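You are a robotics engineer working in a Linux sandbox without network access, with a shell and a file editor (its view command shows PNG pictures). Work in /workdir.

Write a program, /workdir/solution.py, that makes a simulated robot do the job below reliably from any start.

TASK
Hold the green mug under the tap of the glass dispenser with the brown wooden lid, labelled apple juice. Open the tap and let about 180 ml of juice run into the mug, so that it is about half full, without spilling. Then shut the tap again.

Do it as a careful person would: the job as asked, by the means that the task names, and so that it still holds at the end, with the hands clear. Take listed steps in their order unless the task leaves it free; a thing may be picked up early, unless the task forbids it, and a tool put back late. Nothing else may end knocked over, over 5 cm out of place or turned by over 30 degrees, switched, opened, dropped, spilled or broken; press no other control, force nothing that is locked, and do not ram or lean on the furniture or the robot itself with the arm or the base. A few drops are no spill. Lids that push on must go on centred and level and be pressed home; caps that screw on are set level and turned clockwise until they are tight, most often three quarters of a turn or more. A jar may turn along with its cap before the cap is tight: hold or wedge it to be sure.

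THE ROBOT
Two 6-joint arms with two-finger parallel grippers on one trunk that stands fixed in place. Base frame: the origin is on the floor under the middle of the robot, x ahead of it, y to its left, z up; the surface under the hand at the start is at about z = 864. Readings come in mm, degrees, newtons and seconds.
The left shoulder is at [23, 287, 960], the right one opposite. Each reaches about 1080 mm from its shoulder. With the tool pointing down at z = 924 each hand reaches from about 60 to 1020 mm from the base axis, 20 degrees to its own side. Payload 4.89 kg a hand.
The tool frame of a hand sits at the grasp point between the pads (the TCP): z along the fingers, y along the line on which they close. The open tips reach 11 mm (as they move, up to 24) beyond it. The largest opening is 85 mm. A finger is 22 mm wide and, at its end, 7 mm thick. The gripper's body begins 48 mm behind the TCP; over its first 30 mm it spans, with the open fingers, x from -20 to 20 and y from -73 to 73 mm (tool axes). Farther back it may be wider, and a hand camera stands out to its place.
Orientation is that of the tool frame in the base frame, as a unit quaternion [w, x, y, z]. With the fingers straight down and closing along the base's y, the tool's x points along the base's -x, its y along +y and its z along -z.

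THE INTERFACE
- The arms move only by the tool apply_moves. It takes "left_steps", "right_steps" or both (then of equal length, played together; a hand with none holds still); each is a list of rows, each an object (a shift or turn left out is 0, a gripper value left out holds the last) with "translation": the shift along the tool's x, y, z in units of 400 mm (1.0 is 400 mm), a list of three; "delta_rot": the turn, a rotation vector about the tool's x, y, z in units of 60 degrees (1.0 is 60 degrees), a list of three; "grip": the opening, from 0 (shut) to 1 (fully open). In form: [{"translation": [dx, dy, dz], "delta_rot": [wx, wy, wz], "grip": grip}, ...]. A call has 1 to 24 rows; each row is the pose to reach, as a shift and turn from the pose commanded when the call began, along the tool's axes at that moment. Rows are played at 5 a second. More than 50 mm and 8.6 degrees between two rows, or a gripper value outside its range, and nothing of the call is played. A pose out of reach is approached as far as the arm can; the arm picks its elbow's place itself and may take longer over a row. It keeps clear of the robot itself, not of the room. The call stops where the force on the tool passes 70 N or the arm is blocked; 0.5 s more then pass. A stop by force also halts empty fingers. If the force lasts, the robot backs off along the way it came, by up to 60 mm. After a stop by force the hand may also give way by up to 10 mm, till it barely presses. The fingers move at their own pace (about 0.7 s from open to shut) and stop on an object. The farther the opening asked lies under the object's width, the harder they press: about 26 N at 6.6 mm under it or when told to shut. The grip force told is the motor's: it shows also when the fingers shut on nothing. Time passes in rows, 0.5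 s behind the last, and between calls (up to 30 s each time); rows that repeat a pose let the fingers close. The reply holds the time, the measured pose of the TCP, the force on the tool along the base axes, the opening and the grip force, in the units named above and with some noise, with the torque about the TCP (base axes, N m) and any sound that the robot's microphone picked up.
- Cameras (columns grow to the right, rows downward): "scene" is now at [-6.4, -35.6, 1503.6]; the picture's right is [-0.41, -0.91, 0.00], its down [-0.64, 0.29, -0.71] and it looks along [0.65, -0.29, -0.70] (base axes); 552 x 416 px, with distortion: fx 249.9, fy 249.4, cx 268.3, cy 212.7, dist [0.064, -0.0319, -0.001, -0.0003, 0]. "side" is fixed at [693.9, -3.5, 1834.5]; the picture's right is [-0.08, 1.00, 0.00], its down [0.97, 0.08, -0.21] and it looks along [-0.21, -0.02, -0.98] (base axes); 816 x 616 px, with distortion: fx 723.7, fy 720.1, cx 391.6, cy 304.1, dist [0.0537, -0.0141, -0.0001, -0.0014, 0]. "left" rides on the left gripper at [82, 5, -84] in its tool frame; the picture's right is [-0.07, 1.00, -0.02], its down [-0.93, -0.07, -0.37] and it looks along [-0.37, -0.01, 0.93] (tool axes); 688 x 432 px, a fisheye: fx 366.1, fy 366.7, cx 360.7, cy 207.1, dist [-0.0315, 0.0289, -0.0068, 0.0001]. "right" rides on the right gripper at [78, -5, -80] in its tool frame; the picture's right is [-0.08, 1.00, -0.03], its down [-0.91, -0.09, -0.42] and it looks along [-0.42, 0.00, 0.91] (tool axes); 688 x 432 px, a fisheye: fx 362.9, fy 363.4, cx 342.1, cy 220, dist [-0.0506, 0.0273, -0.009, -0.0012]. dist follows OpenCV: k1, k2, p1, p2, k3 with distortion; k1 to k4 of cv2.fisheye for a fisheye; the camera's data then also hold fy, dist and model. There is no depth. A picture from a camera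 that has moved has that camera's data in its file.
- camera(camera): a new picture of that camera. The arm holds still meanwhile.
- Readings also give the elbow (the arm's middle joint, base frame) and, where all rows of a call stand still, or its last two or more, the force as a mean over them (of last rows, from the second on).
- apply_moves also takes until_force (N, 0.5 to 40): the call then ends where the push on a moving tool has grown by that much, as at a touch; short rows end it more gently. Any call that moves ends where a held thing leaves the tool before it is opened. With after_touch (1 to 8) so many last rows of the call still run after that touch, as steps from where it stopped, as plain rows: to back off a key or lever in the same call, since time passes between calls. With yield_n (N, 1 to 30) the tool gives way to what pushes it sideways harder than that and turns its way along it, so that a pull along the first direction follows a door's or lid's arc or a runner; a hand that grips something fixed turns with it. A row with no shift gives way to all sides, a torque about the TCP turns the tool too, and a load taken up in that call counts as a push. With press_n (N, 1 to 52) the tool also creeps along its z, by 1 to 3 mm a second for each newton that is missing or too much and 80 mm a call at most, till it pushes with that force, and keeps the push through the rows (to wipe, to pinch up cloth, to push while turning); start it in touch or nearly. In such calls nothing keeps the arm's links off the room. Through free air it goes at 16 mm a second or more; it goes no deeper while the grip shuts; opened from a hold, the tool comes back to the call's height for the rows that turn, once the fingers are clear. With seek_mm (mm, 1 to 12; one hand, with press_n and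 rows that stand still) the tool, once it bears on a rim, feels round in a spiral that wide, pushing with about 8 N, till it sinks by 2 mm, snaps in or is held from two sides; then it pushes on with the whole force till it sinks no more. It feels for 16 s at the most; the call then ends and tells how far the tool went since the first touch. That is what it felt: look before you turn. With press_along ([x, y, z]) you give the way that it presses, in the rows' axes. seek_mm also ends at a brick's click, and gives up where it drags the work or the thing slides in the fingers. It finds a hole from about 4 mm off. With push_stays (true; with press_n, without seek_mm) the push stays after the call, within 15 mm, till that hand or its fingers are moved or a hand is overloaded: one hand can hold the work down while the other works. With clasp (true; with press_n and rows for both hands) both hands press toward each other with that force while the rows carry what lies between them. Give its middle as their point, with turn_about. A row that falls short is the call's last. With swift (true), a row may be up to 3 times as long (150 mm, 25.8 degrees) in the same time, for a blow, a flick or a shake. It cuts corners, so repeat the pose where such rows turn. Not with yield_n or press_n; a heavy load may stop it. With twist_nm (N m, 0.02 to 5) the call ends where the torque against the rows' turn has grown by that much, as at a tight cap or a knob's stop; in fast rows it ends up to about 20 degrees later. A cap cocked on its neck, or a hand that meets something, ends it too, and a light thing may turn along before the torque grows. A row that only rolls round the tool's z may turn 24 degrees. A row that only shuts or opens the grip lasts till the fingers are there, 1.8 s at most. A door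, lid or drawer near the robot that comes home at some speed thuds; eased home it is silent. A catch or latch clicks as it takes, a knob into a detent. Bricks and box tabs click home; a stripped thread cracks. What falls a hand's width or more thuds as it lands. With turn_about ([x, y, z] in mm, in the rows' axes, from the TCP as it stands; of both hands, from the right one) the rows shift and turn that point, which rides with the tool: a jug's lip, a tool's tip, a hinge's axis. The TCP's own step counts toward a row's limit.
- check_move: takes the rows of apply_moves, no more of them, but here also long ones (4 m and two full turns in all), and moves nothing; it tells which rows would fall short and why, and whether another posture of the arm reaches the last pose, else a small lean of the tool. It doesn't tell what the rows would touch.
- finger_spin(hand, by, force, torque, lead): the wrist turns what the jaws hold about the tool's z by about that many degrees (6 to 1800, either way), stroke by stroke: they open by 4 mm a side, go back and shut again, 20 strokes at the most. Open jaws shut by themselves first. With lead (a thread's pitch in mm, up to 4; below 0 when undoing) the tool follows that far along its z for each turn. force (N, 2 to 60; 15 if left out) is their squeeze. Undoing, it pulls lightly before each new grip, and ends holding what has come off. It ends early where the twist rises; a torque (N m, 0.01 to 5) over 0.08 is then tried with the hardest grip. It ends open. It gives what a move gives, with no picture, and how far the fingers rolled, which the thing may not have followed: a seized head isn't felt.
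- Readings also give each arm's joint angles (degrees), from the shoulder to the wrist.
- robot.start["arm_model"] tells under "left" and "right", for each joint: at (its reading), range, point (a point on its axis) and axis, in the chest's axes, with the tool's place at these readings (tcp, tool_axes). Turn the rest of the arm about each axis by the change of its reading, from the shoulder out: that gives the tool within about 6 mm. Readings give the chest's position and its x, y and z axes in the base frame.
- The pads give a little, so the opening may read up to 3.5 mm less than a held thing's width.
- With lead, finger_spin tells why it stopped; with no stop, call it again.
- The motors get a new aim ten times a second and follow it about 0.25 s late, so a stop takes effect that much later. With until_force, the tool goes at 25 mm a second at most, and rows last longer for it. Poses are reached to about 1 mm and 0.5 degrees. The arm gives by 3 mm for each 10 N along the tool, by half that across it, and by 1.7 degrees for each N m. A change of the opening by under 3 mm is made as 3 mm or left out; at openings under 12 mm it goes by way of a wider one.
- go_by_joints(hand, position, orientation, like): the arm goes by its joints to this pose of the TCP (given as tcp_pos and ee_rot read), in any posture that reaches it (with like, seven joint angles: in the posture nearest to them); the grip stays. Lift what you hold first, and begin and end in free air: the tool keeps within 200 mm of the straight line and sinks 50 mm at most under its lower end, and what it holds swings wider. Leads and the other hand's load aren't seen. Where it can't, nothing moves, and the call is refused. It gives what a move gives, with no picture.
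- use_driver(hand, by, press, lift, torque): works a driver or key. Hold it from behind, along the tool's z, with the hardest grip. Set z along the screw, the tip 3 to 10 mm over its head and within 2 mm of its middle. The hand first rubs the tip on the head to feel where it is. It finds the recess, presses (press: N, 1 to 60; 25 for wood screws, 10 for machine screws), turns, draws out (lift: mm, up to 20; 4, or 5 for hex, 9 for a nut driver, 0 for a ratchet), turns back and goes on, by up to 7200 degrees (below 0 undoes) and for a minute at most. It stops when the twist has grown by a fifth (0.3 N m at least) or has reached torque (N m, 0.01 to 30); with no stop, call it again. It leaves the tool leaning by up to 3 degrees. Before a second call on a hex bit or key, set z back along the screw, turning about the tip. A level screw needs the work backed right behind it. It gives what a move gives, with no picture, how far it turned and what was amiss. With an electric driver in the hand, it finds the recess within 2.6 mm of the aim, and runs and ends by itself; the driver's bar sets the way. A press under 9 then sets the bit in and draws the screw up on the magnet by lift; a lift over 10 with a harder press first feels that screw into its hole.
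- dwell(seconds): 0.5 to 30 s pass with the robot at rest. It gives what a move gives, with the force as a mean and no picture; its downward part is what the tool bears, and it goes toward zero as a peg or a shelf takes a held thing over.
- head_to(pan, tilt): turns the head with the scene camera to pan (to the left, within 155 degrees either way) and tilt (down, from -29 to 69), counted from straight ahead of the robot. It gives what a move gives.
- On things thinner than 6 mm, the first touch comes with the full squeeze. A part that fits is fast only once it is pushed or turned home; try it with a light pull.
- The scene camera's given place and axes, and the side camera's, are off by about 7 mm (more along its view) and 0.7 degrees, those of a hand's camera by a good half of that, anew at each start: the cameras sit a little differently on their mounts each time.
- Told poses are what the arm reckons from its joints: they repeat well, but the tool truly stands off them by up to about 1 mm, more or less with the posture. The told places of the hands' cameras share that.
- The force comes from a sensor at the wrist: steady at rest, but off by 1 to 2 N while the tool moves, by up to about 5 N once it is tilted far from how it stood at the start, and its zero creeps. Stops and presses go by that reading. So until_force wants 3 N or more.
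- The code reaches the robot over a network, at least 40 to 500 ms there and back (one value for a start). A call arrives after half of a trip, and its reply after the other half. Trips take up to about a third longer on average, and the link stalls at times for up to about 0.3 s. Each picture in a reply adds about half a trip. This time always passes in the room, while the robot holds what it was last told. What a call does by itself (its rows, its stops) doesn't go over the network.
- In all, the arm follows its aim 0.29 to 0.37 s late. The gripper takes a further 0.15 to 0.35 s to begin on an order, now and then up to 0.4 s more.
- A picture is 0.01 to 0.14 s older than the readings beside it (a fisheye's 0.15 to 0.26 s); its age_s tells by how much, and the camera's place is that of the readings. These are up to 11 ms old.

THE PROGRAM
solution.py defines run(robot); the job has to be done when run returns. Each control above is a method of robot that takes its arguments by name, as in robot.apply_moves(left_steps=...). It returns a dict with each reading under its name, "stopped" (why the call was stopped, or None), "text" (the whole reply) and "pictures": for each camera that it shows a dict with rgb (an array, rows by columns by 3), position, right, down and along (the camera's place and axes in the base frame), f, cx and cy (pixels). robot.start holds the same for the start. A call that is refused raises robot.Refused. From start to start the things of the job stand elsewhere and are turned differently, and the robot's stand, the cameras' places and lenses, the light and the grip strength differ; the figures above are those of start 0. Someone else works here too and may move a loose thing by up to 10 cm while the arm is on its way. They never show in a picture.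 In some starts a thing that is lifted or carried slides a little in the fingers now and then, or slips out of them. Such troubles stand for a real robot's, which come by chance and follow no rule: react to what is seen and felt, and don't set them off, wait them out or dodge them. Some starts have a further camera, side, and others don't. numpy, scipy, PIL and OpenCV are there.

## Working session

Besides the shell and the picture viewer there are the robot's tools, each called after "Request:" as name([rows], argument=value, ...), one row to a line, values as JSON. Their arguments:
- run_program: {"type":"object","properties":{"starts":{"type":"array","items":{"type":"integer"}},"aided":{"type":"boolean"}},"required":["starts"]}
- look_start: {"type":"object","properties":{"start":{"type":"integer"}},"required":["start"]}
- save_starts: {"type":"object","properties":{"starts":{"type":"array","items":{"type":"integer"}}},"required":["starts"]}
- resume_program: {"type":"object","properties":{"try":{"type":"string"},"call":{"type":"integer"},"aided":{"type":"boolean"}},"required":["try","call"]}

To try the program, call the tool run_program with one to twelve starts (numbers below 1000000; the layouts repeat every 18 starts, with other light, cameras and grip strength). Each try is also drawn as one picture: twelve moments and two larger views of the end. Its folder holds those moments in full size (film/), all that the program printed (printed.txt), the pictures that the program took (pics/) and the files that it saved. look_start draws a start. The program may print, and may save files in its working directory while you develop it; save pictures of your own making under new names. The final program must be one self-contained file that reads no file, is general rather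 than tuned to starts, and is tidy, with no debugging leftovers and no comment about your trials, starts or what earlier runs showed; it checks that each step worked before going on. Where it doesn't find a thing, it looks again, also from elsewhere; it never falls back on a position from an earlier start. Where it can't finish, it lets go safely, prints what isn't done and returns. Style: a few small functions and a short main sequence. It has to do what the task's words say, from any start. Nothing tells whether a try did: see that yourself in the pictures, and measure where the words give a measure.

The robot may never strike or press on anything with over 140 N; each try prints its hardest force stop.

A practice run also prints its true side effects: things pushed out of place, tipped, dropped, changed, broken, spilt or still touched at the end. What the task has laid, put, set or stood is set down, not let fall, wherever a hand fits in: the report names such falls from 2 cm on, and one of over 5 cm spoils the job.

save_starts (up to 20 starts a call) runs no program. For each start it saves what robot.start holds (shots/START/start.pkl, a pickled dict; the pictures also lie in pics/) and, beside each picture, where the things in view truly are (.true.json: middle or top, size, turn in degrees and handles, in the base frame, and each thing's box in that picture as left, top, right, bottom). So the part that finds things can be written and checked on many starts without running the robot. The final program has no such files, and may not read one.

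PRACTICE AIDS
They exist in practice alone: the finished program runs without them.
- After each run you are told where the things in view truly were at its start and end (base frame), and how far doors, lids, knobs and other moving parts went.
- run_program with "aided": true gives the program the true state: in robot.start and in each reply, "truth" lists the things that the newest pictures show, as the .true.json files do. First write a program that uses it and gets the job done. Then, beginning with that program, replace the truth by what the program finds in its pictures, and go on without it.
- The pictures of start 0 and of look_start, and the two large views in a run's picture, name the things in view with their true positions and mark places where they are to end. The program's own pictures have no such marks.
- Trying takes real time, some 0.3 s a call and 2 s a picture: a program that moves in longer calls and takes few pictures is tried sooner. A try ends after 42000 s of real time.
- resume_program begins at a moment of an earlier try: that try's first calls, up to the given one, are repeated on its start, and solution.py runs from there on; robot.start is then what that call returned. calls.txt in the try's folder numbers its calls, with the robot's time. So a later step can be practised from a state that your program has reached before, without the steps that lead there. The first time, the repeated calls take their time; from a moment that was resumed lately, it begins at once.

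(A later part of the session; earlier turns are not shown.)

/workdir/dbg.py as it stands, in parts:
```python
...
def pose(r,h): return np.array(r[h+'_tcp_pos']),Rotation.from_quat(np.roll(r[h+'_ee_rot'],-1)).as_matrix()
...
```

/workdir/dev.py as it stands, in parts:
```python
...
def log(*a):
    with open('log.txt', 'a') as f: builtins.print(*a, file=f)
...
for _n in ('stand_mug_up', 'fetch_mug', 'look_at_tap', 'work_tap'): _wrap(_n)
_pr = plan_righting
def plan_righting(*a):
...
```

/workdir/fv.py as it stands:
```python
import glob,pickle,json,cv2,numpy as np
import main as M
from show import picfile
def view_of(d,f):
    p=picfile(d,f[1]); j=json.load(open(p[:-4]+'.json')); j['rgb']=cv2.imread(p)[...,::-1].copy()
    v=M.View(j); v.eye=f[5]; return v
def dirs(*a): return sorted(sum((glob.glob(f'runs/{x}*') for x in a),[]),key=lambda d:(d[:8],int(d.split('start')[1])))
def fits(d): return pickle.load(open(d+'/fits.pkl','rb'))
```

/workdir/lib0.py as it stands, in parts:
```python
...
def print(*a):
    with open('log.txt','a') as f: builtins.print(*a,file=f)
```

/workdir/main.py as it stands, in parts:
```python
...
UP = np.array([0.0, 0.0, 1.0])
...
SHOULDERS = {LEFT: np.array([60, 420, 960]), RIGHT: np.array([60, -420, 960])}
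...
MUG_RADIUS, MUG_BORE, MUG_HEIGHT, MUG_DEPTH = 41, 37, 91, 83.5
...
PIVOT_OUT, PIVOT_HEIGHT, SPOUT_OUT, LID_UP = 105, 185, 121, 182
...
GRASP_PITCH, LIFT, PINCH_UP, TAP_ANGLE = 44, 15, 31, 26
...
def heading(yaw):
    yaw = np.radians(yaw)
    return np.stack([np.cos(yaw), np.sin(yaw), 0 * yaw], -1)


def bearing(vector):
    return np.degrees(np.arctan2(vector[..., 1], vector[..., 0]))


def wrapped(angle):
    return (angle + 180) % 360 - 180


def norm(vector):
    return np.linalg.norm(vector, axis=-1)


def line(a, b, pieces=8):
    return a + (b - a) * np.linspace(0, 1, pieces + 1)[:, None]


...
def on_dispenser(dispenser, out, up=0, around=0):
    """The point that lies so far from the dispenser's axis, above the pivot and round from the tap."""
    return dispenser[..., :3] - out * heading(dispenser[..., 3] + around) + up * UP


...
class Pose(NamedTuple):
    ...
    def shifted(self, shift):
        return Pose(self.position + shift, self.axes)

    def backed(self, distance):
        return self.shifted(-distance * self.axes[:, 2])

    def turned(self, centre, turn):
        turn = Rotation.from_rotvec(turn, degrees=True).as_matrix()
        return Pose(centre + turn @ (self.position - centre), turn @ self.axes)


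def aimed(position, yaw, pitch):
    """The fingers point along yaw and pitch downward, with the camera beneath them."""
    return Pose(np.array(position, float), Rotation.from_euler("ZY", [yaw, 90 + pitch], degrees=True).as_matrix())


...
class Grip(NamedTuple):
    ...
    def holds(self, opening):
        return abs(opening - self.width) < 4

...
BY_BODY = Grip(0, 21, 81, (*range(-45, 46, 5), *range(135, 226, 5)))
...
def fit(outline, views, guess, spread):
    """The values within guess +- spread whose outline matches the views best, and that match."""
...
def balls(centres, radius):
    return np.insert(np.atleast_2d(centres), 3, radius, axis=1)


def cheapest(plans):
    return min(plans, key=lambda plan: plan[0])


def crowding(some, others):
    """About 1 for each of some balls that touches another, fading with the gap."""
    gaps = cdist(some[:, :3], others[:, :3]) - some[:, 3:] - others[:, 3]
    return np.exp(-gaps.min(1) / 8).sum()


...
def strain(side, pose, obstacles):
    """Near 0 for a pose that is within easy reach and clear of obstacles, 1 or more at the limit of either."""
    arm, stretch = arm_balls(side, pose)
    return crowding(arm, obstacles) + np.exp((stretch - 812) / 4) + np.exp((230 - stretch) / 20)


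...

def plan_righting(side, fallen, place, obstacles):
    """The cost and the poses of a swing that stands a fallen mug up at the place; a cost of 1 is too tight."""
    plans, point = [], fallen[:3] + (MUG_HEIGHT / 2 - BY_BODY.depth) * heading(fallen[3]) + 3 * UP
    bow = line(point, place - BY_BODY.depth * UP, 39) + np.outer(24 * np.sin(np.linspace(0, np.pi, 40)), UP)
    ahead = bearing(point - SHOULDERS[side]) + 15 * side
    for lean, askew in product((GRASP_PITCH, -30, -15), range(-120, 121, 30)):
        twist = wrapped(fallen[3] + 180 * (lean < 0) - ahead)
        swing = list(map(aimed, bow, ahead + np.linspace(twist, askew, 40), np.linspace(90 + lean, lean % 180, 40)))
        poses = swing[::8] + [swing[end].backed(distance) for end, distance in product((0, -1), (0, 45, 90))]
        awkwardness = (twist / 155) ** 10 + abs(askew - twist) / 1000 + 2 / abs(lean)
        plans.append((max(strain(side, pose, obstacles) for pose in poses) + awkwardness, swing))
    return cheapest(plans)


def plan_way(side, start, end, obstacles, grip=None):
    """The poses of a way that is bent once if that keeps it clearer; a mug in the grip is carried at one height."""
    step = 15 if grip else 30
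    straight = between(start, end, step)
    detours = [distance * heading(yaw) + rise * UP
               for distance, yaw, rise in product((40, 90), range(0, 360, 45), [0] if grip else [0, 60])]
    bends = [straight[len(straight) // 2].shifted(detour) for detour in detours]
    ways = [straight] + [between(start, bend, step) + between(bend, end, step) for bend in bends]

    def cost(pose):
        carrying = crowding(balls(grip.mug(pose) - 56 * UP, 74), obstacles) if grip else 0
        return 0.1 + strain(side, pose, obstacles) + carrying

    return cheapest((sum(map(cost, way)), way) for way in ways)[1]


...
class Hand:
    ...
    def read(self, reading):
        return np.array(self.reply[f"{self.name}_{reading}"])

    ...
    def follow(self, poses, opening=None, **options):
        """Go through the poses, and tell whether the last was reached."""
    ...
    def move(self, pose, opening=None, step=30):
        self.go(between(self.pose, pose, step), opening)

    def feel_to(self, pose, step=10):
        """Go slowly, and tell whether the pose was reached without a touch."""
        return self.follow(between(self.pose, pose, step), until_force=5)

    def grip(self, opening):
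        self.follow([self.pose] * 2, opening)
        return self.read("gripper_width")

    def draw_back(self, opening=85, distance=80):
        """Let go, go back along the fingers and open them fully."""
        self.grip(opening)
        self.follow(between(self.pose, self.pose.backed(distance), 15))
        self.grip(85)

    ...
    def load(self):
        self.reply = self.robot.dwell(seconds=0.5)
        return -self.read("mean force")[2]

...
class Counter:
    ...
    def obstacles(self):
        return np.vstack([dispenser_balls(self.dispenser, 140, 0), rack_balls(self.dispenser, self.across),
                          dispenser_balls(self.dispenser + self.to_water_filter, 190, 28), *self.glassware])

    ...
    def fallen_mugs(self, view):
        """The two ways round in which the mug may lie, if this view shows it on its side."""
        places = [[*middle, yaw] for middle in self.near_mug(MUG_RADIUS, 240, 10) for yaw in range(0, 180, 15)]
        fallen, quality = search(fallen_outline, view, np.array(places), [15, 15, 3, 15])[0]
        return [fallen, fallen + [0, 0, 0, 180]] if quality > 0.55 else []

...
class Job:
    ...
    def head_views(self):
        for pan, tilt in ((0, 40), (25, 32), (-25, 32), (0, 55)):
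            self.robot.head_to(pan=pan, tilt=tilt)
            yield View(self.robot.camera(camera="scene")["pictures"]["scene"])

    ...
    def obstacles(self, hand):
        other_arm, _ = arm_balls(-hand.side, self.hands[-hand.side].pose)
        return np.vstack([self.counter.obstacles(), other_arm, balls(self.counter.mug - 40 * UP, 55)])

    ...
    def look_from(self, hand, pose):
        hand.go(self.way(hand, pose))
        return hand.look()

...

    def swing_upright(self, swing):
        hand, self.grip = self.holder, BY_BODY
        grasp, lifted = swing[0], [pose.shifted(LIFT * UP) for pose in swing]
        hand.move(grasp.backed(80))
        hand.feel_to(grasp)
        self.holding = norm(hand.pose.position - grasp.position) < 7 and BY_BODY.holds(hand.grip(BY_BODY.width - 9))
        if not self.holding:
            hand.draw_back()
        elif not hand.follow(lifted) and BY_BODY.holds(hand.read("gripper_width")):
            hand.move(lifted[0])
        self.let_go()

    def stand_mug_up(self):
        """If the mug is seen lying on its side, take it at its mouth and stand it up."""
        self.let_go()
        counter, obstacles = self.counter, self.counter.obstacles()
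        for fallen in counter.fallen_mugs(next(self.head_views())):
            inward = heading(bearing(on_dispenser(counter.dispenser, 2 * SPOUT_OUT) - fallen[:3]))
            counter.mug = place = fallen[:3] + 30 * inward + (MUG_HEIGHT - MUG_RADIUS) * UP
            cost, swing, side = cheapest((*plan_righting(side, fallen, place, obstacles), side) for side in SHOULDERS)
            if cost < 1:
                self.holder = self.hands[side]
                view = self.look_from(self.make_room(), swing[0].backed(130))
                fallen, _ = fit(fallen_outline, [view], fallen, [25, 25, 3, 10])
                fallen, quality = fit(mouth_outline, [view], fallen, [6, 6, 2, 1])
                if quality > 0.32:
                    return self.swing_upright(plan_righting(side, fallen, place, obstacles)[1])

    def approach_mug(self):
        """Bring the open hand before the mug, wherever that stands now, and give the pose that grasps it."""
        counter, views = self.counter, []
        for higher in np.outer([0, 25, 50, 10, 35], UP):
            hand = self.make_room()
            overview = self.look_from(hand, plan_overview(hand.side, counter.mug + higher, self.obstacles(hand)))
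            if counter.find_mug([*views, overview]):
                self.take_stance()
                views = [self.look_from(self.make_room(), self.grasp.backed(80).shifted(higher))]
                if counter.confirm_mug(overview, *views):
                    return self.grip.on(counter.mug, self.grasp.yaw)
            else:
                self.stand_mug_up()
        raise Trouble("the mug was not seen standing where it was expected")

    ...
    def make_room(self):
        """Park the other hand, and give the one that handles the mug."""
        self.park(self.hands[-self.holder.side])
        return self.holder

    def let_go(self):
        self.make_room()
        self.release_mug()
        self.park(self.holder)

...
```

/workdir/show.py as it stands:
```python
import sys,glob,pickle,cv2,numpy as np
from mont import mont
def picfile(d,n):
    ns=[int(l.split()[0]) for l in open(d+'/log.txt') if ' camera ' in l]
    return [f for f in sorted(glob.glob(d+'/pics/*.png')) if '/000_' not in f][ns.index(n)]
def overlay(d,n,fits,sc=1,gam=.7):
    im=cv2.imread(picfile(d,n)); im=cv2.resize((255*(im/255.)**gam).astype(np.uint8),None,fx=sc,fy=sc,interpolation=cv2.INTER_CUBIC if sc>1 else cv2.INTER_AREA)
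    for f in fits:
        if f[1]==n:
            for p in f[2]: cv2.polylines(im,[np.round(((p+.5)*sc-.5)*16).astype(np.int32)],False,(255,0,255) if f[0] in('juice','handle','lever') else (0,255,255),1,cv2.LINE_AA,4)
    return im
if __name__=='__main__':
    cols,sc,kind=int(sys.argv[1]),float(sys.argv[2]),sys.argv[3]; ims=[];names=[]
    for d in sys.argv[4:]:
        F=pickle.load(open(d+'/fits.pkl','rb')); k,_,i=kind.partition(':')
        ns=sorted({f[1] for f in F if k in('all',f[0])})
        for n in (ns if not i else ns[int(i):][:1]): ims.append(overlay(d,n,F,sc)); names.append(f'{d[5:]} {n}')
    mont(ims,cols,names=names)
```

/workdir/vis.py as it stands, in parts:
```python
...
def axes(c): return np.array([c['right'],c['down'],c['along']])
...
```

```bash
cd /workdir && cat > t51.py <<'E'
import pickle,time,sys
from main import *
import main
np.set_printoptions(suppress=True,precision=2,linewidth=220)
import fv
L=pickle.load(open('layouts.pkl','rb')); C=pickle.load(open('counters.pkl','rb'))
def costs(side, fallen, place, obstacles, leans):
    out={}
    point = fallen[:3] + (MUG_HEIGHT / 2 - BY_BODY.depth) * heading(fallen[3]) + 3 * UP
    bow = line(point, place - BY_BODY.depth * UP, 39) + np.outer(24 * np.sin(np.linspace(0, np.pi, 40)), UP)
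    ahead = bearing(point - SHOULDERS[side]) + 15 * side
    idx=[0,8,16,24,32,39]
    for lean, askew in product(leans, range(-120, 121, 30)):
        twist = wrapped(fallen[3] + 180 * (lean < 0) - ahead)
        swing = list(map(aimed, bow[idx], (ahead + np.linspace(twist, askew, 40))[idx], np.linspace(90 + lean, lean % 180, 40)[idx]))
        poses = swing[1:5] + [swing[end].backed(distance) for end, distance in product((0, -1), (0, 45, 90))]
        awk = (twist / 155) ** 10 + abs(askew - twist) / 1000 + 2 / abs(lean)
        out[lean]=min(out.get(lean,9e9),max(strain(side, pose, obstacles) for pose in poses) + awk)
    return np.array([out[l] for l in leans])
leans=(44,30,-30,-15,-5)
def both(c,f):
    place=f[:3]+30*heading(bearing(on_dispenser(c.dispenser,242)-f[:3]))+50*UP; ob=c.obstacles()
    return np.minimum(costs(1,f,place,ob,leans),costs(-1,f,place,ob,leans))
print('511',both(pickle.load(open('c511.pkl','rb')),np.array([491.14,-37.75,893.93,130.24])))
rng=np.random.default_rng(0); R=[]
for s,l in L.items():
    c=C[s]; c.dispenser=l['disp']; ob=c.obstacles()
    for yaw in range(0,360,30):
        for _ in range(50):
            f=np.array([*(l['mug']-50*UP+rng.uniform(40,100)*heading(rng.uniform(0,360))),yaw])
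            if crowding(balls(f[:3],45),ob)<1: break
        R.append((s,f,both(c,f)))
pickle.dump(R,open('lies.pkl','wb'))
A=np.array([r[2] for r in R])<1
for n,k in (('now',[0,2,3]),('+30',[0,1,2,3]),('+30,-5',[0,1,2,3,4])): print(n,A[:,k].any(1).mean(), A[:,k].any(1).reshape(-1,12).sum(1))
E
time python3 t51.py
```

```text
511 [20.27  1.41 30.86 12.08  2.2 ]
now 0.5740740740740741 [ 4  4  6  7 10  9  3  8  5 12  9  4  5  7  9 11  0 11]
+30 0.6111111111111112 [ 4  4  7  8 10  9  3  9  6 12 10  4  5  9  9 11  0 12]
+30,-5 0.625 [ 4  6  7  8 10 10  3  9  6 12 10  4  5  9  9 11  0 12]
real	0m28.041s
user	0m27.906s
sys	0m0.112s
```

```bash
cd /workdir && cat > t52.py <<'E'
exec(open('t51.py').read().split("leans=(44")[0])
R=pickle.load(open('lies.pkl','rb'))
R.append((511,np.array([491.14,-37.75,893.93,130.24]),None)); C[511]=pickle.load(open('c511.pkl','rb')); L[511]={'disp':C[511].dispenser}
def grasp_only(c,f,opts):
    ob=c.obstacles(); point=f[:3]+24.5*heading(f[3])+3*UP; best=9e9
    for side,(pitch,flip) in product((1,-1),opts):
        ahead=bearing(point-SHOULDERS[side])+15*side; twist=wrapped(f[3]+flip-ahead)
        p=aimed(point,ahead+twist,pitch)
        best=min(best,max(strain(side,p.backed(d),ob) for d in (0,45,90))+(twist/155)**10)
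    return best
out=[]
for s,f,a in R:
    c=C[s]; c.dispenser=L[s]['disp']; ob=c.obstacles()
    g=grasp_only(c,f,[(134,0),(120,0),(60,180),(75,180)])
    t=grasp_only(c,f,list(product((60,75,90,105,120),(0,180))))
    t90=grasp_only(c,f,list(product((90,),(0,180))))
    goal=on_dispenser(c.dispenser,242)-f[:3]; goal[2]=0
    pl=[min(costs(side,f,f[:3]+k+50*UP,ob,(44,30,-30,-15)).min() for side in (1,-1)) for k in (30*goal/norm(goal),goal/2,goal)]
    out.append([g,t,t90,*pl])
out=np.array(out); print('511',out[-1]); A=out[:-1]<1
print('grasp ok',A[:,0].mean(),'any top grasp',A[:,1].mean(),'vertical',A[:,2].mean(),'places',A[:,3:].mean(0),'any place',A[:,3:].any(1).mean())
E
time python3 t52.py
```

```text
511 [1.3  0.03 0.03 1.41 1.41 1.41]
grasp ok 0.7361111111111112 any top grasp 0.9444444444444444 vertical 0.8009259259259259 places [0.61 0.59 0.51] any place 0.6435185185185185
real	1m9.463s
user	1m9.367s
sys	0m0.054s
```

```bash
cd /workdir && cp main.py main_v7.py && python3 - <<'E'
s=open('main.py').read()
a=s.index('def plan_righting('); b=s.index('def plan_way(')
s=s[:a]+'''def plan_swing(side, points, yaws, pitches, obstacles):
    """The cost, side and poses of a low swing from one grasp to another; a cost of 1 is too tight."""
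    ahead = bearing(points[0] - SHOULDERS[side]) + 15 * side
    twists = wrapped(np.array(yaws) - ahead)
    bow = line(*points, 39) + np.outer(24 * np.sin(np.linspace(0, np.pi, 40)), UP)
    swing = list(map(aimed, bow, ahead + np.linspace(*twists, 40), np.linspace(*pitches, 40)))
    poses = swing[8::8] + [swing[end].backed(distance) for end, distance in product((0, -1), (0, 45, 90))]
    awkwardness = sum((twists / 155) ** 10) + np.ptp(twists) / 1000 + ((pitches[1] - 90) / 210) ** 2
    return max(strain(side, pose, obstacles) for pose in poses) + awkwardness, side, swing


def plan_righting(fallen, place, obstacles):
    """The best swing that takes a fallen mug at its mouth and stands it up at the place."""
    mouth = fallen[:3] + (MUG_HEIGHT / 2 - BY_BODY.depth) * heading(fallen[3])
    points = mouth + 3 * UP, place + (MUG_HEIGHT - MUG_RADIUS - BY_BODY.depth) * UP
    return cheapest(plan_swing(side, points, (fallen[3] + 180 * (lean < 0), yaw), (90 + lean, lean % 180), obstacles)
                    for side, lean, yaw in product(SHOULDERS, (GRASP_PITCH, -30, -15), range(0, 360, 30)))


def plan_turning(fallen, place, obstacles):
    """The best swing that lays a fallen mug at the place, turned so that it is easier to stand up."""
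    plans, points = [], (fallen[:3] + 3 * UP, place + 3 * UP)
    for yaw in range(0, 360, 30):
        later, *_ = plan_righting(np.append(place, yaw), place, obstacles)
        for side, flip, pitch in product(SHOULDERS, (0, 180), range(60, 121, 15)):
            cost, *swing = plan_swing(side, points, (fallen[3] + flip, yaw + flip), (pitch, pitch), obstacles)
            plans.append((np.hypot(cost, later), *swing))
    return cheapest(plans)


'''+s[b:]
a=s.index('    def swing_upright('); b=s.index('    def approach_mug(')
s=s[:a]+'''    def swing_mug(self, swing):
        hand, self.grip = self.holder, BY_BODY
        grasp, lifted = swing[0], [pose.shifted(LIFT * UP) for pose in swing]
        hand.move(grasp.backed(80))
        hand.feel_to(grasp)
        self.holding = norm(hand.pose.position - grasp.position) < 7 and BY_BODY.holds(hand.grip(BY_BODY.width - 9))
        if not self.holding:
            hand.draw_back()
        elif not hand.follow(lifted) and BY_BODY.holds(hand.read("gripper_width")):
            hand.move(lifted[0])
        self.let_go()

    def stand_mug_up(self):
        """If the mug is seen lying on its side, stand it up, or turn it first where its mouth is out of reach."""
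        self.let_go()
        counter = self.counter
        lies, wrong = counter.fallen_mugs(next(self.head_views())), []
        for plan, fallen in product((plan_righting, plan_turning), lies):
            inward = heading(bearing(on_dispenser(counter.dispenser, 2 * SPOUT_OUT) - fallen[:3]))
            counter.mug = fallen[:3] + (MUG_HEIGHT - MUG_RADIUS) * UP
            cost, side, swing = plan(fallen, fallen[:3] + 30 * inward, counter.obstacles())
            if cost > 1 or fallen[3] in wrong:
                continue
            self.holder = self.hands[side]
            view = self.look_from(self.make_room(), swing[0].backed(130))
            seen, quality = fit(fallen_outline, [view], fallen, [25, 25, 3, 10])
            if plan is plan_righting:
                seen, quality = fit(mouth_outline, [view], seen, [6, 6, 2, 1])
            if quality > 0.32:
                error = seen - fallen
                return self.swing_mug([pose.turned(fallen[:3], error[3] * UP).shifted(error[:3]) for pose in swing])
            wrong.append(fallen[3])

'''+s[b:]
open('main.py','w').write(s)
E
cat > t53.py <<'E'
import pickle,time,sys
from main import *
import fv
np.set_printoptions(suppress=True,precision=2,linewidth=220)
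L=pickle.load(open('layouts.pkl','rb')); C=pickle.load(open('counters.pkl','rb'))
R=pickle.load(open('lies.pkl','rb'))
R.append((511,np.array([491.14,-37.75,893.93,130.24]),None)); C[511]=pickle.load(open('c511.pkl','rb')); L[511]={'disp':C[511].dispenser}
res={}
for s,f,_ in R:
    c=C[s]; c.dispenser=L[s]['disp']; ob=c.obstacles(); r='-'
    for k in range(3):
        place=f[:3]+30*heading(bearing(on_dispenser(c.dispenser,242)-f[:3]))
        if plan_righting(f,place,ob)[0]<1: r=str(k); break
        t=time.time(); cost,side,sw=plan_turning(f,place,ob); t=time.time()-t
        if cost>1: break
        rot=Rotation.from_matrix(sw[-1].axes@sw[0].axes.T).as_rotvec(degrees=True)
        f=np.append(place,f[3]+rot[2])
    res[s]=res.get(s,'')+r
print(res,t); a=''.join(res.values()); print({k:round(a.count(k)/len(a),2) for k in '012-'})
E
time python3 t53.py
```

```text
{0: '--0-1--0--0-', 1: '111111001011', 2: '-11100001010', 3: '1--000000011', 4: '-10000000000', 5: '-00-0-000000', 6: '111-0-010--1', 7: '0-01010000-0', 8: '-0-1-00-00--', 9: '000000000000', 10: '101100000000', 11: '-01---00-0-1', 12: '---00-0---00', 13: '100011100000', 14: '110000000010', 15: '000010000000', 16: '------------', 17: '010000000000', 511: '1'} 1.9255702495574951
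{'0': 0.57, '1': 0.19, '2': 0.0, '-': 0.24}
real	3m42.633s
user	3m42.197s
sys	0m0.106s
```

```bash
cd /workdir && cat > t54.py <<'E'
import pickle,time,sys
from main import *
import fv
np.set_printoptions(suppress=True,precision=2,linewidth=220)
L=pickle.load(open('layouts.pkl','rb')); C=pickle.load(open('counters.pkl','rb'))
R=pickle.load(open('lies.pkl','rb'))
old={0: '--0-1--0--0-', 1: '111111001011', 2: '-11100001010', 3: '1--000000011', 4: '-10000000000', 5: '-00-0-000000', 6: '111-0-010--1', 7: '0-01010000-0', 8: '-0-1-00-00--', 9: '000000000000', 10: '101100000000', 11: '-01---00-0-1', 12: '---00-0---00', 13: '100011100000', 14: '110000000010', 15: '000010000000', 16: '------------', 17: '010000000000'}
a=''.join(old.values())
for (s,f,_),r in zip(R,a):
    if r!='-': continue
    c=C[s]; c.dispenser=L[s]['disp']; ob=c.obstacles()
    d=on_dispenser(c.dispenser,242)-f[:3]; h=heading(bearing(d))
    g=min(plan_swing(side,(f[:3],f[:3]),(f[3]+fl,)*2,(p,p),ob)[0] for side,fl,p in product((1,-1),(0,180),range(60,121,15)))
    print(s,f,int(norm(d[:2])),'grasp %.1f'%g,np.array([plan_turning(f,f[:3]+k*h,ob)[0] for k in (30,90,norm(d[:2]))]) if g<1 else '')
E
time python3 t54.py
```

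```text
0 [657.08 -38.3  905.     0.  ] 60 grasp 0.0 [0.55 4.72 1.47]
0 [690.64 -88.98 905.    30.  ] 119 grasp 0.1 [1.88 0.87 2.19]
0 [681.51 -71.51 905.    90.  ] 99 grasp 0.7 [1.19 1.38 2.04]
0 [704.27 -23.55 905.   150.  ] 74 grasp 0.8 [1.23 4.45 1.5 ]
0 [652.58  32.1  905.   180.  ] 13 grasp 0.2 [1.7  0.9  1.79]
0 [563.58 -15.63 905.   240.  ] 88 grasp 0.5 [2.57 1.9  1.8 ]
0 [644.47 -13.35 905.   270.  ] 34 grasp 0.1 [1.11 5.34 1.25]
0 [713.96 -54.69 905.   330.  ] 103 grasp 0.3 [6.01 1.9  4.67]
2 [550.69 -50.3  893.     0.  ] 108 grasp 1.5 
3 [579.12  92.44 893.    30.  ] 275 grasp 0.0 [ 6.76 26.23  7.12]
3 [587.57  69.75 893.    60.  ] 284 grasp 0.0 [ 1.72 25.42  2.7 ]
4 [ 613.04 -185.65  893.      0.  ] 144 grasp 2.2 
5 [361.08  33.89 907.     0.  ] 124 grasp 7.6 
5 [323.47  17.61 907.    90.  ] 160 grasp 0.0 [  2.12  21.64 126.18]
5 [305.89  59.14 907.   150.  ] 148 grasp 2.7 
6 [738.79 198.45 907.    90.  ] 258 grasp 3.1 
6 [764.33 252.3  907.   150.  ] 307 grasp 0.1 [2.88 0.4  0.21]
6 [831.04  85.83 907.   270.  ] 143 grasp 0.8 [1.12 0.88 0.84]
6 [872.97 150.92 907.   300.  ] 218 grasp 0.0 [12.01  3.19  0.78]
7 [441.84  -0.57 900.    30.  ] 192 grasp 0.4 [ 1.48  1.93 10.64]
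7 [427.75   3.17 900.   300.  ] 193 grasp 0.0 [ 1.84  2.63 10.13]
8 [471.57 -42.56 908.     0.  ] 97 grasp 0.0 [0.54 7.47 8.58]
8 [345.11 -52.69 908.    60.  ] 135 grasp 0.1 [16.03 31.95  8.48]
8 [347.94 -57.71 908.   120.  ] 137 grasp 0.1 [10.49 30.32  8.41]
8 [449.82 -17.31 908.   210.  ] 66 grasp 0.4 [ 3.55 13.53  8.4 ]
8 [419.8  -25.69 908.   300.  ] 75 grasp 0.0 [4.14 6.48 8.97]
8 [303.62 -65.06 908.   330.  ] 174 grasp 0.7 [ 1.64 21.05  9.53]
11 [874.03  40.36 899.     0.  ] 164 grasp 0.0 [1.74 0.61 0.29]
11 [878.89  53.28 899.    90.  ] 177 grasp 1.3 
11 [934.21 151.85 899.   120.  ] 290 grasp 0.1 [2.24 1.91 0.26]
11 [929.3  138.94 899.   150.  ] 277 grasp 0.0 [2.01 2.44 0.17]
11 [915.83  91.42 899.   240.  ] 228 grasp 47.1 
11 [862.35  69.39 899.   300.  ] 186 grasp 0.0 [2.98 0.56 0.3 ]
12 [ 406.29 -187.1   906.      0.  ] 80 grasp 2.3 
12 [ 366.31 -186.99  906.     30.  ] 112 grasp 0.1 [3.8  8.28 7.59]
12 [ 497.81 -164.7   906.     60.  ] 45 grasp 0.1 [ 2.54 24.49  4.19]
12 [ 525.9  -170.41  906.    150.  ] 71 grasp 1.7 
12 [ 415.63 -164.58  906.    210.  ] 58 grasp 10.6 
12 [ 475.62 -126.97  906.    240.  ] 11 grasp 6.6 
12 [ 515.28 -208.1   906.    270.  ] 90 grasp 0.6 [1.1  3.87 3.82]
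16 [ 900.26 -114.28  894.      0.  ] 317 grasp 0.0 [18.58 45.54 89.61]
16 [832.44 -63.55 894.    30.  ] 269 grasp 0.2 [ 0.76 47.47  4.27]
16 [ 972.11 -103.49  894.     60.  ] 320 grasp 0.0 [2.57e+09 3.77e+08 2.68e+02]
16 [986.89 -74.82 894.    90.  ] 298 grasp 321185.8 
16 [872.36  42.21 894.   120.  ] 159 grasp 3.8 
16 [931.17  51.99 894.   150.  ] 159 grasp 0.0 [27.19  0.88  2.26]
16 [962.33  57.03 894.   180.  ] 168 grasp 1.3 
16 [847.88 -35.62 894.   210.  ] 239 grasp 1.2 
16 [925.91 -99.07 894.   240.  ] 305 grasp 0.0 [  71.91 1638.96    4.53]
16 [887.66 -51.86 894.   270.  ] 254 grasp 0.0 [ 3.66 69.7   4.67]
16 [871.77 -61.56 894.   300.  ] 263 grasp 0.3 [6.72 8.98 3.71]
16 [850.48 -60.7  894.   330.  ] 264 grasp 0.1 [ 2.4  17.46  4.41]
real	3m32.602s
user	3m32.321s
sys	0m0.106s
```

```bash
cd /workdir && python3 - <<'E'
s=open('main.py').read()
old=s[s.index("        lies, wrong = counter"):s.index("            if cost > 1 or fallen")]
new='''        lies, wrong = counter.fallen_mugs(next(self.head_views())), []
        open_space = on_dispenser(counter.dispenser, 2 * SPOUT_OUT, MUG_RADIUS - PIVOT_HEIGHT)
        for plan, fallen in product((plan_righting, plan_turning), lies):
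            counter.mug = fallen[:3] + (MUG_HEIGHT - MUG_RADIUS) * UP
            cost, side, swing = plan(fallen, 0.75 * fallen[:3] + 0.25 * open_space, counter.obstacles())
'''
open('main.py','w').write(s.replace(old,new))
t=open('t53.py').read()
open('t53.py','w').write(t.replace("f[:3]+30*heading(bearing(on_dispenser(c.dispenser,242)-f[:3]))",".75*f[:3]+.25*on_dispenser(c.dispenser,242,41-185)"))
d=open('dev.py').read()
d=d[:d.index('_pr = plan_righting')]+'''def _logged(f):
    def g(*a):
        r = f(*a)
        if sys._getframe(1).f_code.co_name == 'stand_mug_up': log('  righting', f.__name__, a[0], round(r[0], 2), r[1], 'z', r[2][0].axes[:, 2], '>', r[2][-1].axes[:, 2])
        return r
    return g
plan_righting, plan_turning = _logged(plan_righting), _logged(plan_turning)
'''
open('dev.py','w').write(d)
E
time python3 t53.py
```

```text
{0: '1-0----0-00-', 1: '1111-1001011', 2: '-11100001010', 3: '---0000000-1', 4: '-10000000000', 5: '-00-0-000000', 6: '11--01010--1', 7: '0-0-01000--0', 8: '10-1-00-00--', 9: '000000000000', 10: '101100000000', 11: '-01---00-0-1', 12: '---00-0---00', 13: '100011100000', 14: '110000000010', 15: '000010000000', 16: '------------', 17: '010000000000', 511: '-'} 2.0056769847869873
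{'0': 0.57, '1': 0.18, '2': 0.0, '-': 0.26}
real	3m48.337s
user	3m46.954s
sys	0m0.197s
```

```bash
cd /workdir && python3 - <<'E'
s=open('main.py').read()
old=s[s.index("        counter = self.counter\n        lies, wrong = counter"):s.index("            if cost > 1 or fallen")]
new='''        counter, obstacles = self.counter, self.counter.obstacles()
        lies, wrong = counter.fallen_mugs(next(self.head_views())), []
        for plan, fallen in product((plan_righting, plan_turning), lies):
            counter.mug = fallen[:3] + (MUG_HEIGHT - MUG_RADIUS) * UP
            inward = heading(bearing(on_dispenser(counter.dispenser, 2 * SPOUT_OUT) - counter.mug))
            cost, side, swing = cheapest(plan(fallen, fallen[:3] + far * inward, obstacles) for far in (5, 35, 110))
'''
open('main.py','w').write(s.replace(old,new))
E
cat > t53.py <<'E'
import pickle,time,sys
from main import *
import fv
L=pickle.load(open('layouts.pkl','rb')); C=pickle.load(open('counters.pkl','rb'))
R=pickle.load(open('lies.pkl','rb'))
R.append((511,np.array([491.14,-37.75,893.93,130.24]),None)); C[511]=pickle.load(open('c511.pkl','rb')); L[511]={'disp':C[511].dispenser}
res={}
for s,f,_ in R:
    if s%2!=int(sys.argv[1]): continue
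    c=C[s]; c.dispenser=L[s]['disp']; ob=c.obstacles(); r='-'
    for k in range(3):
        places=[f[:3]+far*heading(bearing(on_dispenser(c.dispenser,242)-f[:3])) for far in (5,35,110)]
        if min(plan_righting(f,p,ob)[0] for p in places)<1: r=str(k); break
        cost,side,sw=cheapest(plan_turning(f,p,ob) for p in places)
        if cost>1: break
        rot=Rotation.from_matrix(sw[-1].axes@sw[0].axes.T).as_rotvec(degrees=True)
        f=np.append(sw[-1].position-3*UP,f[3]+rot[2])
    res[s]=res.get(s,'')+r
print(res); a=''.join(res.values()); print({k:round(a.count(k)/len(a),2) for k in '012-'})
E
export OMP_NUM_THREADS=1; time (timeout 550 python3 t53.py 0 & timeout 550 python3 t53.py 1; wait)
```

```text
{1: '111101000001', 3: '1-1000000000', 5: '-0010-000000', 7: '010101000000', 9: '000000000000', 11: '101---00-011', 13: '100011100000', 15: '000010000000', 17: '010000000000', 511: '1'}
{'0': 0.72, '1': 0.21, '2': 0.0, '-': 0.06}
{0: '1-0---10000-', 2: '-11000000000', 4: '-10000000000', 6: '111-010101-1', 8: '10-1-00-00-0', 10: '101100000000', 12: '---00-0--100', 14: '110000000010', 16: '-1--------11'}
{'0': 0.52, '1': 0.22, '2': 0.0, '-': 0.26}
real	6m3.895s
user	9m51.334s
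sys	0m0.375s
```

```bash
cd /workdir && sed -i "s/if sys._getframe(1).f_code.co_name == 'stand_mug_up'/if 'stand_mug_up' in sys._getframe(1).f_code.co_qualname/" dev.py && cat > dev3.py <<'E'
_run3 = run
def run(robot):
    for n in ('left', 'right'):
        robot.start.setdefault('pictures', {})[n] = robot.camera(camera=n)['pictures'][n]
    _run3(robot)
E
cat main.py dev.py dev3.py > solution.py
```

```text
(no output)
```

Request:
resume_program(try="037_start511", call=25, aided=true)

```text
start 511: the program ran to its end; ended at 260 s after 111 calls; force stops 0; side effects: none; picture: runs/038_start511/film.png
truly, at the start (base frame, mm): mug middle [392.0, -83.0, 905.0], turned -112.0 degrees; filter upper tank middle [590.0, 297.0, 1189.0], turned -119.0 degrees; water filter tap middle [494.0, 350.0, 1066.0], turned to 0.0 degrees (shut 0.0, open 60.0); juice dispenser tap middle [595.0, 91.0, 1066.0], turned to 0.0 degrees (shut 0.0, open 60.0); water filter middle [566.0, 310.0, 998.0], turned -119.0 degrees; juice dispenser lid middle [671.0, 19.0, 1231.0], turned -133.0 degrees; juice dispenser middle [652.0, 37.0, 1038.0], turned -133.0 degrees; juice glass middle [352.0, 172.0, 909.0], turned 127.0 degrees; juice glass middle [371.0, 69.0, 909.0], turned -177.0 degrees; granola dispenser crank middle [698.0, -313.0, 1052.0], turned to 0.0 degrees (shut 0.0, open 360.0); granola dispenser lid middle [773.0, -305.0, 1360.0], turned -83.0 degrees; mini cherry jam middle [432.0, -246.0, 885.0], turned -15.0 degrees; mini cherry jam middle [404.0, -288.0, 885.0], turned -16.0 degrees; mini apricot jam middle [492.0, -285.0, 885.0], turned -50.0 degrees; mini apricot jam middle [464.0, -327.0, 885.0], turned -32.0 degrees; water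 jug middle [355.0, 467.0, 944.0], turned -133.0 degrees
truly, at the end (base frame, mm): mug middle [572.0, 105.0, 905.0], turned 84.0 degrees; filter upper tank middle [590.0, 297.0, 1189.0], turned -119.0 degrees; water filter tap middle [494.0, 350.0, 1066.0], turned to 0.0 degrees (shut 0.0, open 60.0); water filter middle [566.0, 310.0, 998.0], turned -119.0 degrees; granola dispenser lid middle [773.0, -305.0, 1360.0], turned -83.0 degrees; juice dispenser tap middle [596.0, 88.0, 1066.0], turned to 0.0 degrees (shut 0.0, open 60.0); granola dispenser crank middle [698.0, -313.0, 1052.0], turned to 0.0 degrees (shut 0.0, open 360.0); water jug middle [355.0, 467.0, 944.0], turned -133.0 degrees; juice dispenser lid middle [671.0, 17.0, 1231.0], turned -134.0 degrees; mini cherry jam middle [404.0, -288.0, 885.0], turned -16.0 degrees; mini apricot jam middle [464.0, -327.0, 885.0], turned -32.0 degrees; mini cherry jam middle [432.0, -246.0, 885.0], turned -15.0 degrees; juice glass middle [352.0, 172.0, 909.0], turned 127.0 degrees; mini apricot jam middle [492.0, -285.0, 885.0], turned -50.0 degrees
truly, parts that move: water filter tap turns from 0 (shut) to 60 (open) degrees: 0 at the start, 0 to 0 on the way, 0 at the end; juice dispenser tap turns from 0 (shut) to 60 (open) degrees: 0 at the start, 0 to 24.5 on the way, 0 at the end; granola dispenser crank turns from 0 (shut) to 360 (open) degrees: 0 at the start, 0 to 0 on the way, 0 at the end; maple syrup pump slides from 0 (shut) to 13 (open) mm: -0 at the start, -0 to -0 on the way, -0 at the end; buffet top drawer slides from 0 (shut) to 380 (open) mm: 0 at the start, 0 to 0 on the way, 0 at the end
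Done: about 168 ml are in the mug, the tap is shut.
```

```bash
cd /workdir && grep "TRUE mug\|righting\|== \|stopped\|mouth\|fallen" runs/038_start511/log.txt | uniq | cut -c1-150 | head -70
```

```text
   TRUE mug [487.5 -33.7 941. ] -175.0 89
  fit14 fallen [490.2 -28.3 898.  -51.6] 0.80 
   TRUE mug [487.5 -33.7 941. ] -175.0 89
  fit15 fallen [488.6 -37.7 896.5 129.2] 0.82 
  fit16 fallen [478.6 -60.5 896.   14.7] 0.67 
  fit17 fallen [363.  178.  894.8  15.8] 0.35 
  fit18 fallen [393.1  62.  894.9  23. ] 0.36 
  righting plan_righting [488.6 -37.7 896.5 129.2] 13.7 1 z [ 0.2 -0.2 -1. ] > [ 0.5  0.8 -0.3]
  righting plan_righting [488.6 -37.7 896.5 129.2] 13.66 1 z [ 0.2 -0.2 -1. ] > [ 0.   1.  -0.3]
  righting plan_righting [488.6 -37.7 896.5 309.2] 2.33 -1 z [-0.3  0.4 -0.9] > [ 0.4  0.7 -0.5]
  righting plan_righting [488.6 -37.7 896.5 309.2] 4.36 -1 z [-0.3  0.4 -0.9] > [ 0.7  0.4 -0.5]
  righting plan_righting [488.6 -37.7 896.5 309.2] 2.33 -1 z [-0.3  0.4 -0.9] > [ 0.4 -0.7 -0.5]
  righting plan_turning [488.6 -37.7 896.5 129.2] 0.34 -1 z [ 0. -0. -1.] > [ 0.  0. -1.]
  righting plan_turning [488.6 -37.7 896.5 129.2] 0.39 -1 z [ 0. -0. -1.] > [ 0.  0. -1.]
  righting plan_turning [488.6 -37.7 896.5 129.2] 1.54 -1 z [ 0. -0. -1.] > [-0.  0. -1.]
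   TRUE mug [487.5 -33.7 941. ] -175.0 89
  fit20 fallen [486.4 -29.4 893.8 129.2] 0.72 
30 108.2 R 16 5 [486.9, -25.0, 897.3] F [0.8, 0.1, -2.1] w 80.1 45.7 stopped in row 14 (right hand): the force on the tool changed by as much as was a
== stand_mug_up None amount 0 flow - placed False
   TRUE mug [488.6 -22.2 940. ] -64.0 89
  fit22 fallen [489.9 -25.  891.9  59.3] 0.70 
   TRUE mug [488.6 -22.2 940. ] -64.0 89
  fit23 fallen [490.8 -37.8 896.   60.1] 0.86 
  fit24 fallen [510.9 -36.1 900.5 151.9] 0.42 
  fit25 fallen [359.3 176.9 894.8  12.9] 0.34 
  fit26 fallen [392.6  62.4 894.8  25.3] 0.37 
  righting plan_righting [490.8 -37.8 896.   60.1] 9.11 -1 z [-0.1 -0.2 -1. ] > [-0.   1.  -0.3]
  righting plan_righting [490.8 -37.8 896.  240.1] 0.26 1 z [ 0.3  0.6 -0.7] > [ 0.6  0.4 -0.7]
  righting plan_righting [490.8 -37.8 896.  240.1] 0.29 1 z [ 0.3  0.6 -0.7] > [ 0.4  0.6 -0.7]
  righting plan_righting [490.8 -37.8 896.  240.1] 0.81 1 z [ 0.3  0.6 -0.7] > [ 0.   0.7 -0.7]
   TRUE mug [488.6 -22.2 940. ] -64.0 89
  fit28 fallen [483.4 -25.2 893.  239.8] 0.62 
  fit29 mouth [485.  -25.  895.  240.4] 0.55 
49 153.8 L 16 5 [485.1, -20.0, 928.5] F [0.4, -1.9, -5.1] w 80.8 36.8 stopped in row 11 (left hand): the force on the tool changed by as much as was a
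== stand_mug_up None amount 0 flow - placed False
   TRUE mug [488.2 -19.9 950. ] 90.0 0
  fit32 fallen [483.6 -18.3 903.7 -56.6] 0.43 
   TRUE mug [488.2 -19.9 950. ] 90.0 0
== fetch_mug True amount 0 flow - placed False
   TRUE mug [567.4  92.6 957. ] 48.0 1
== look_at_tap 0.5 amount 0 flow - placed True
== work_tap None amount 139 flow - placed True
   TRUE mug [567.4  92.6 957. ] 48.0 1
== look_at_tap 0.0625 amount 168 flow - placed True
103 249.3 R 16 5 [564.9, 92.0, 933.6] F [0.4, 1.6, -3.1] w 80.4 45.1 stopped in row 9 (right hand): the force on the tool changed by as much as was as
   TRUE mug [566.7  92.5 950. ] 49.0 0
```

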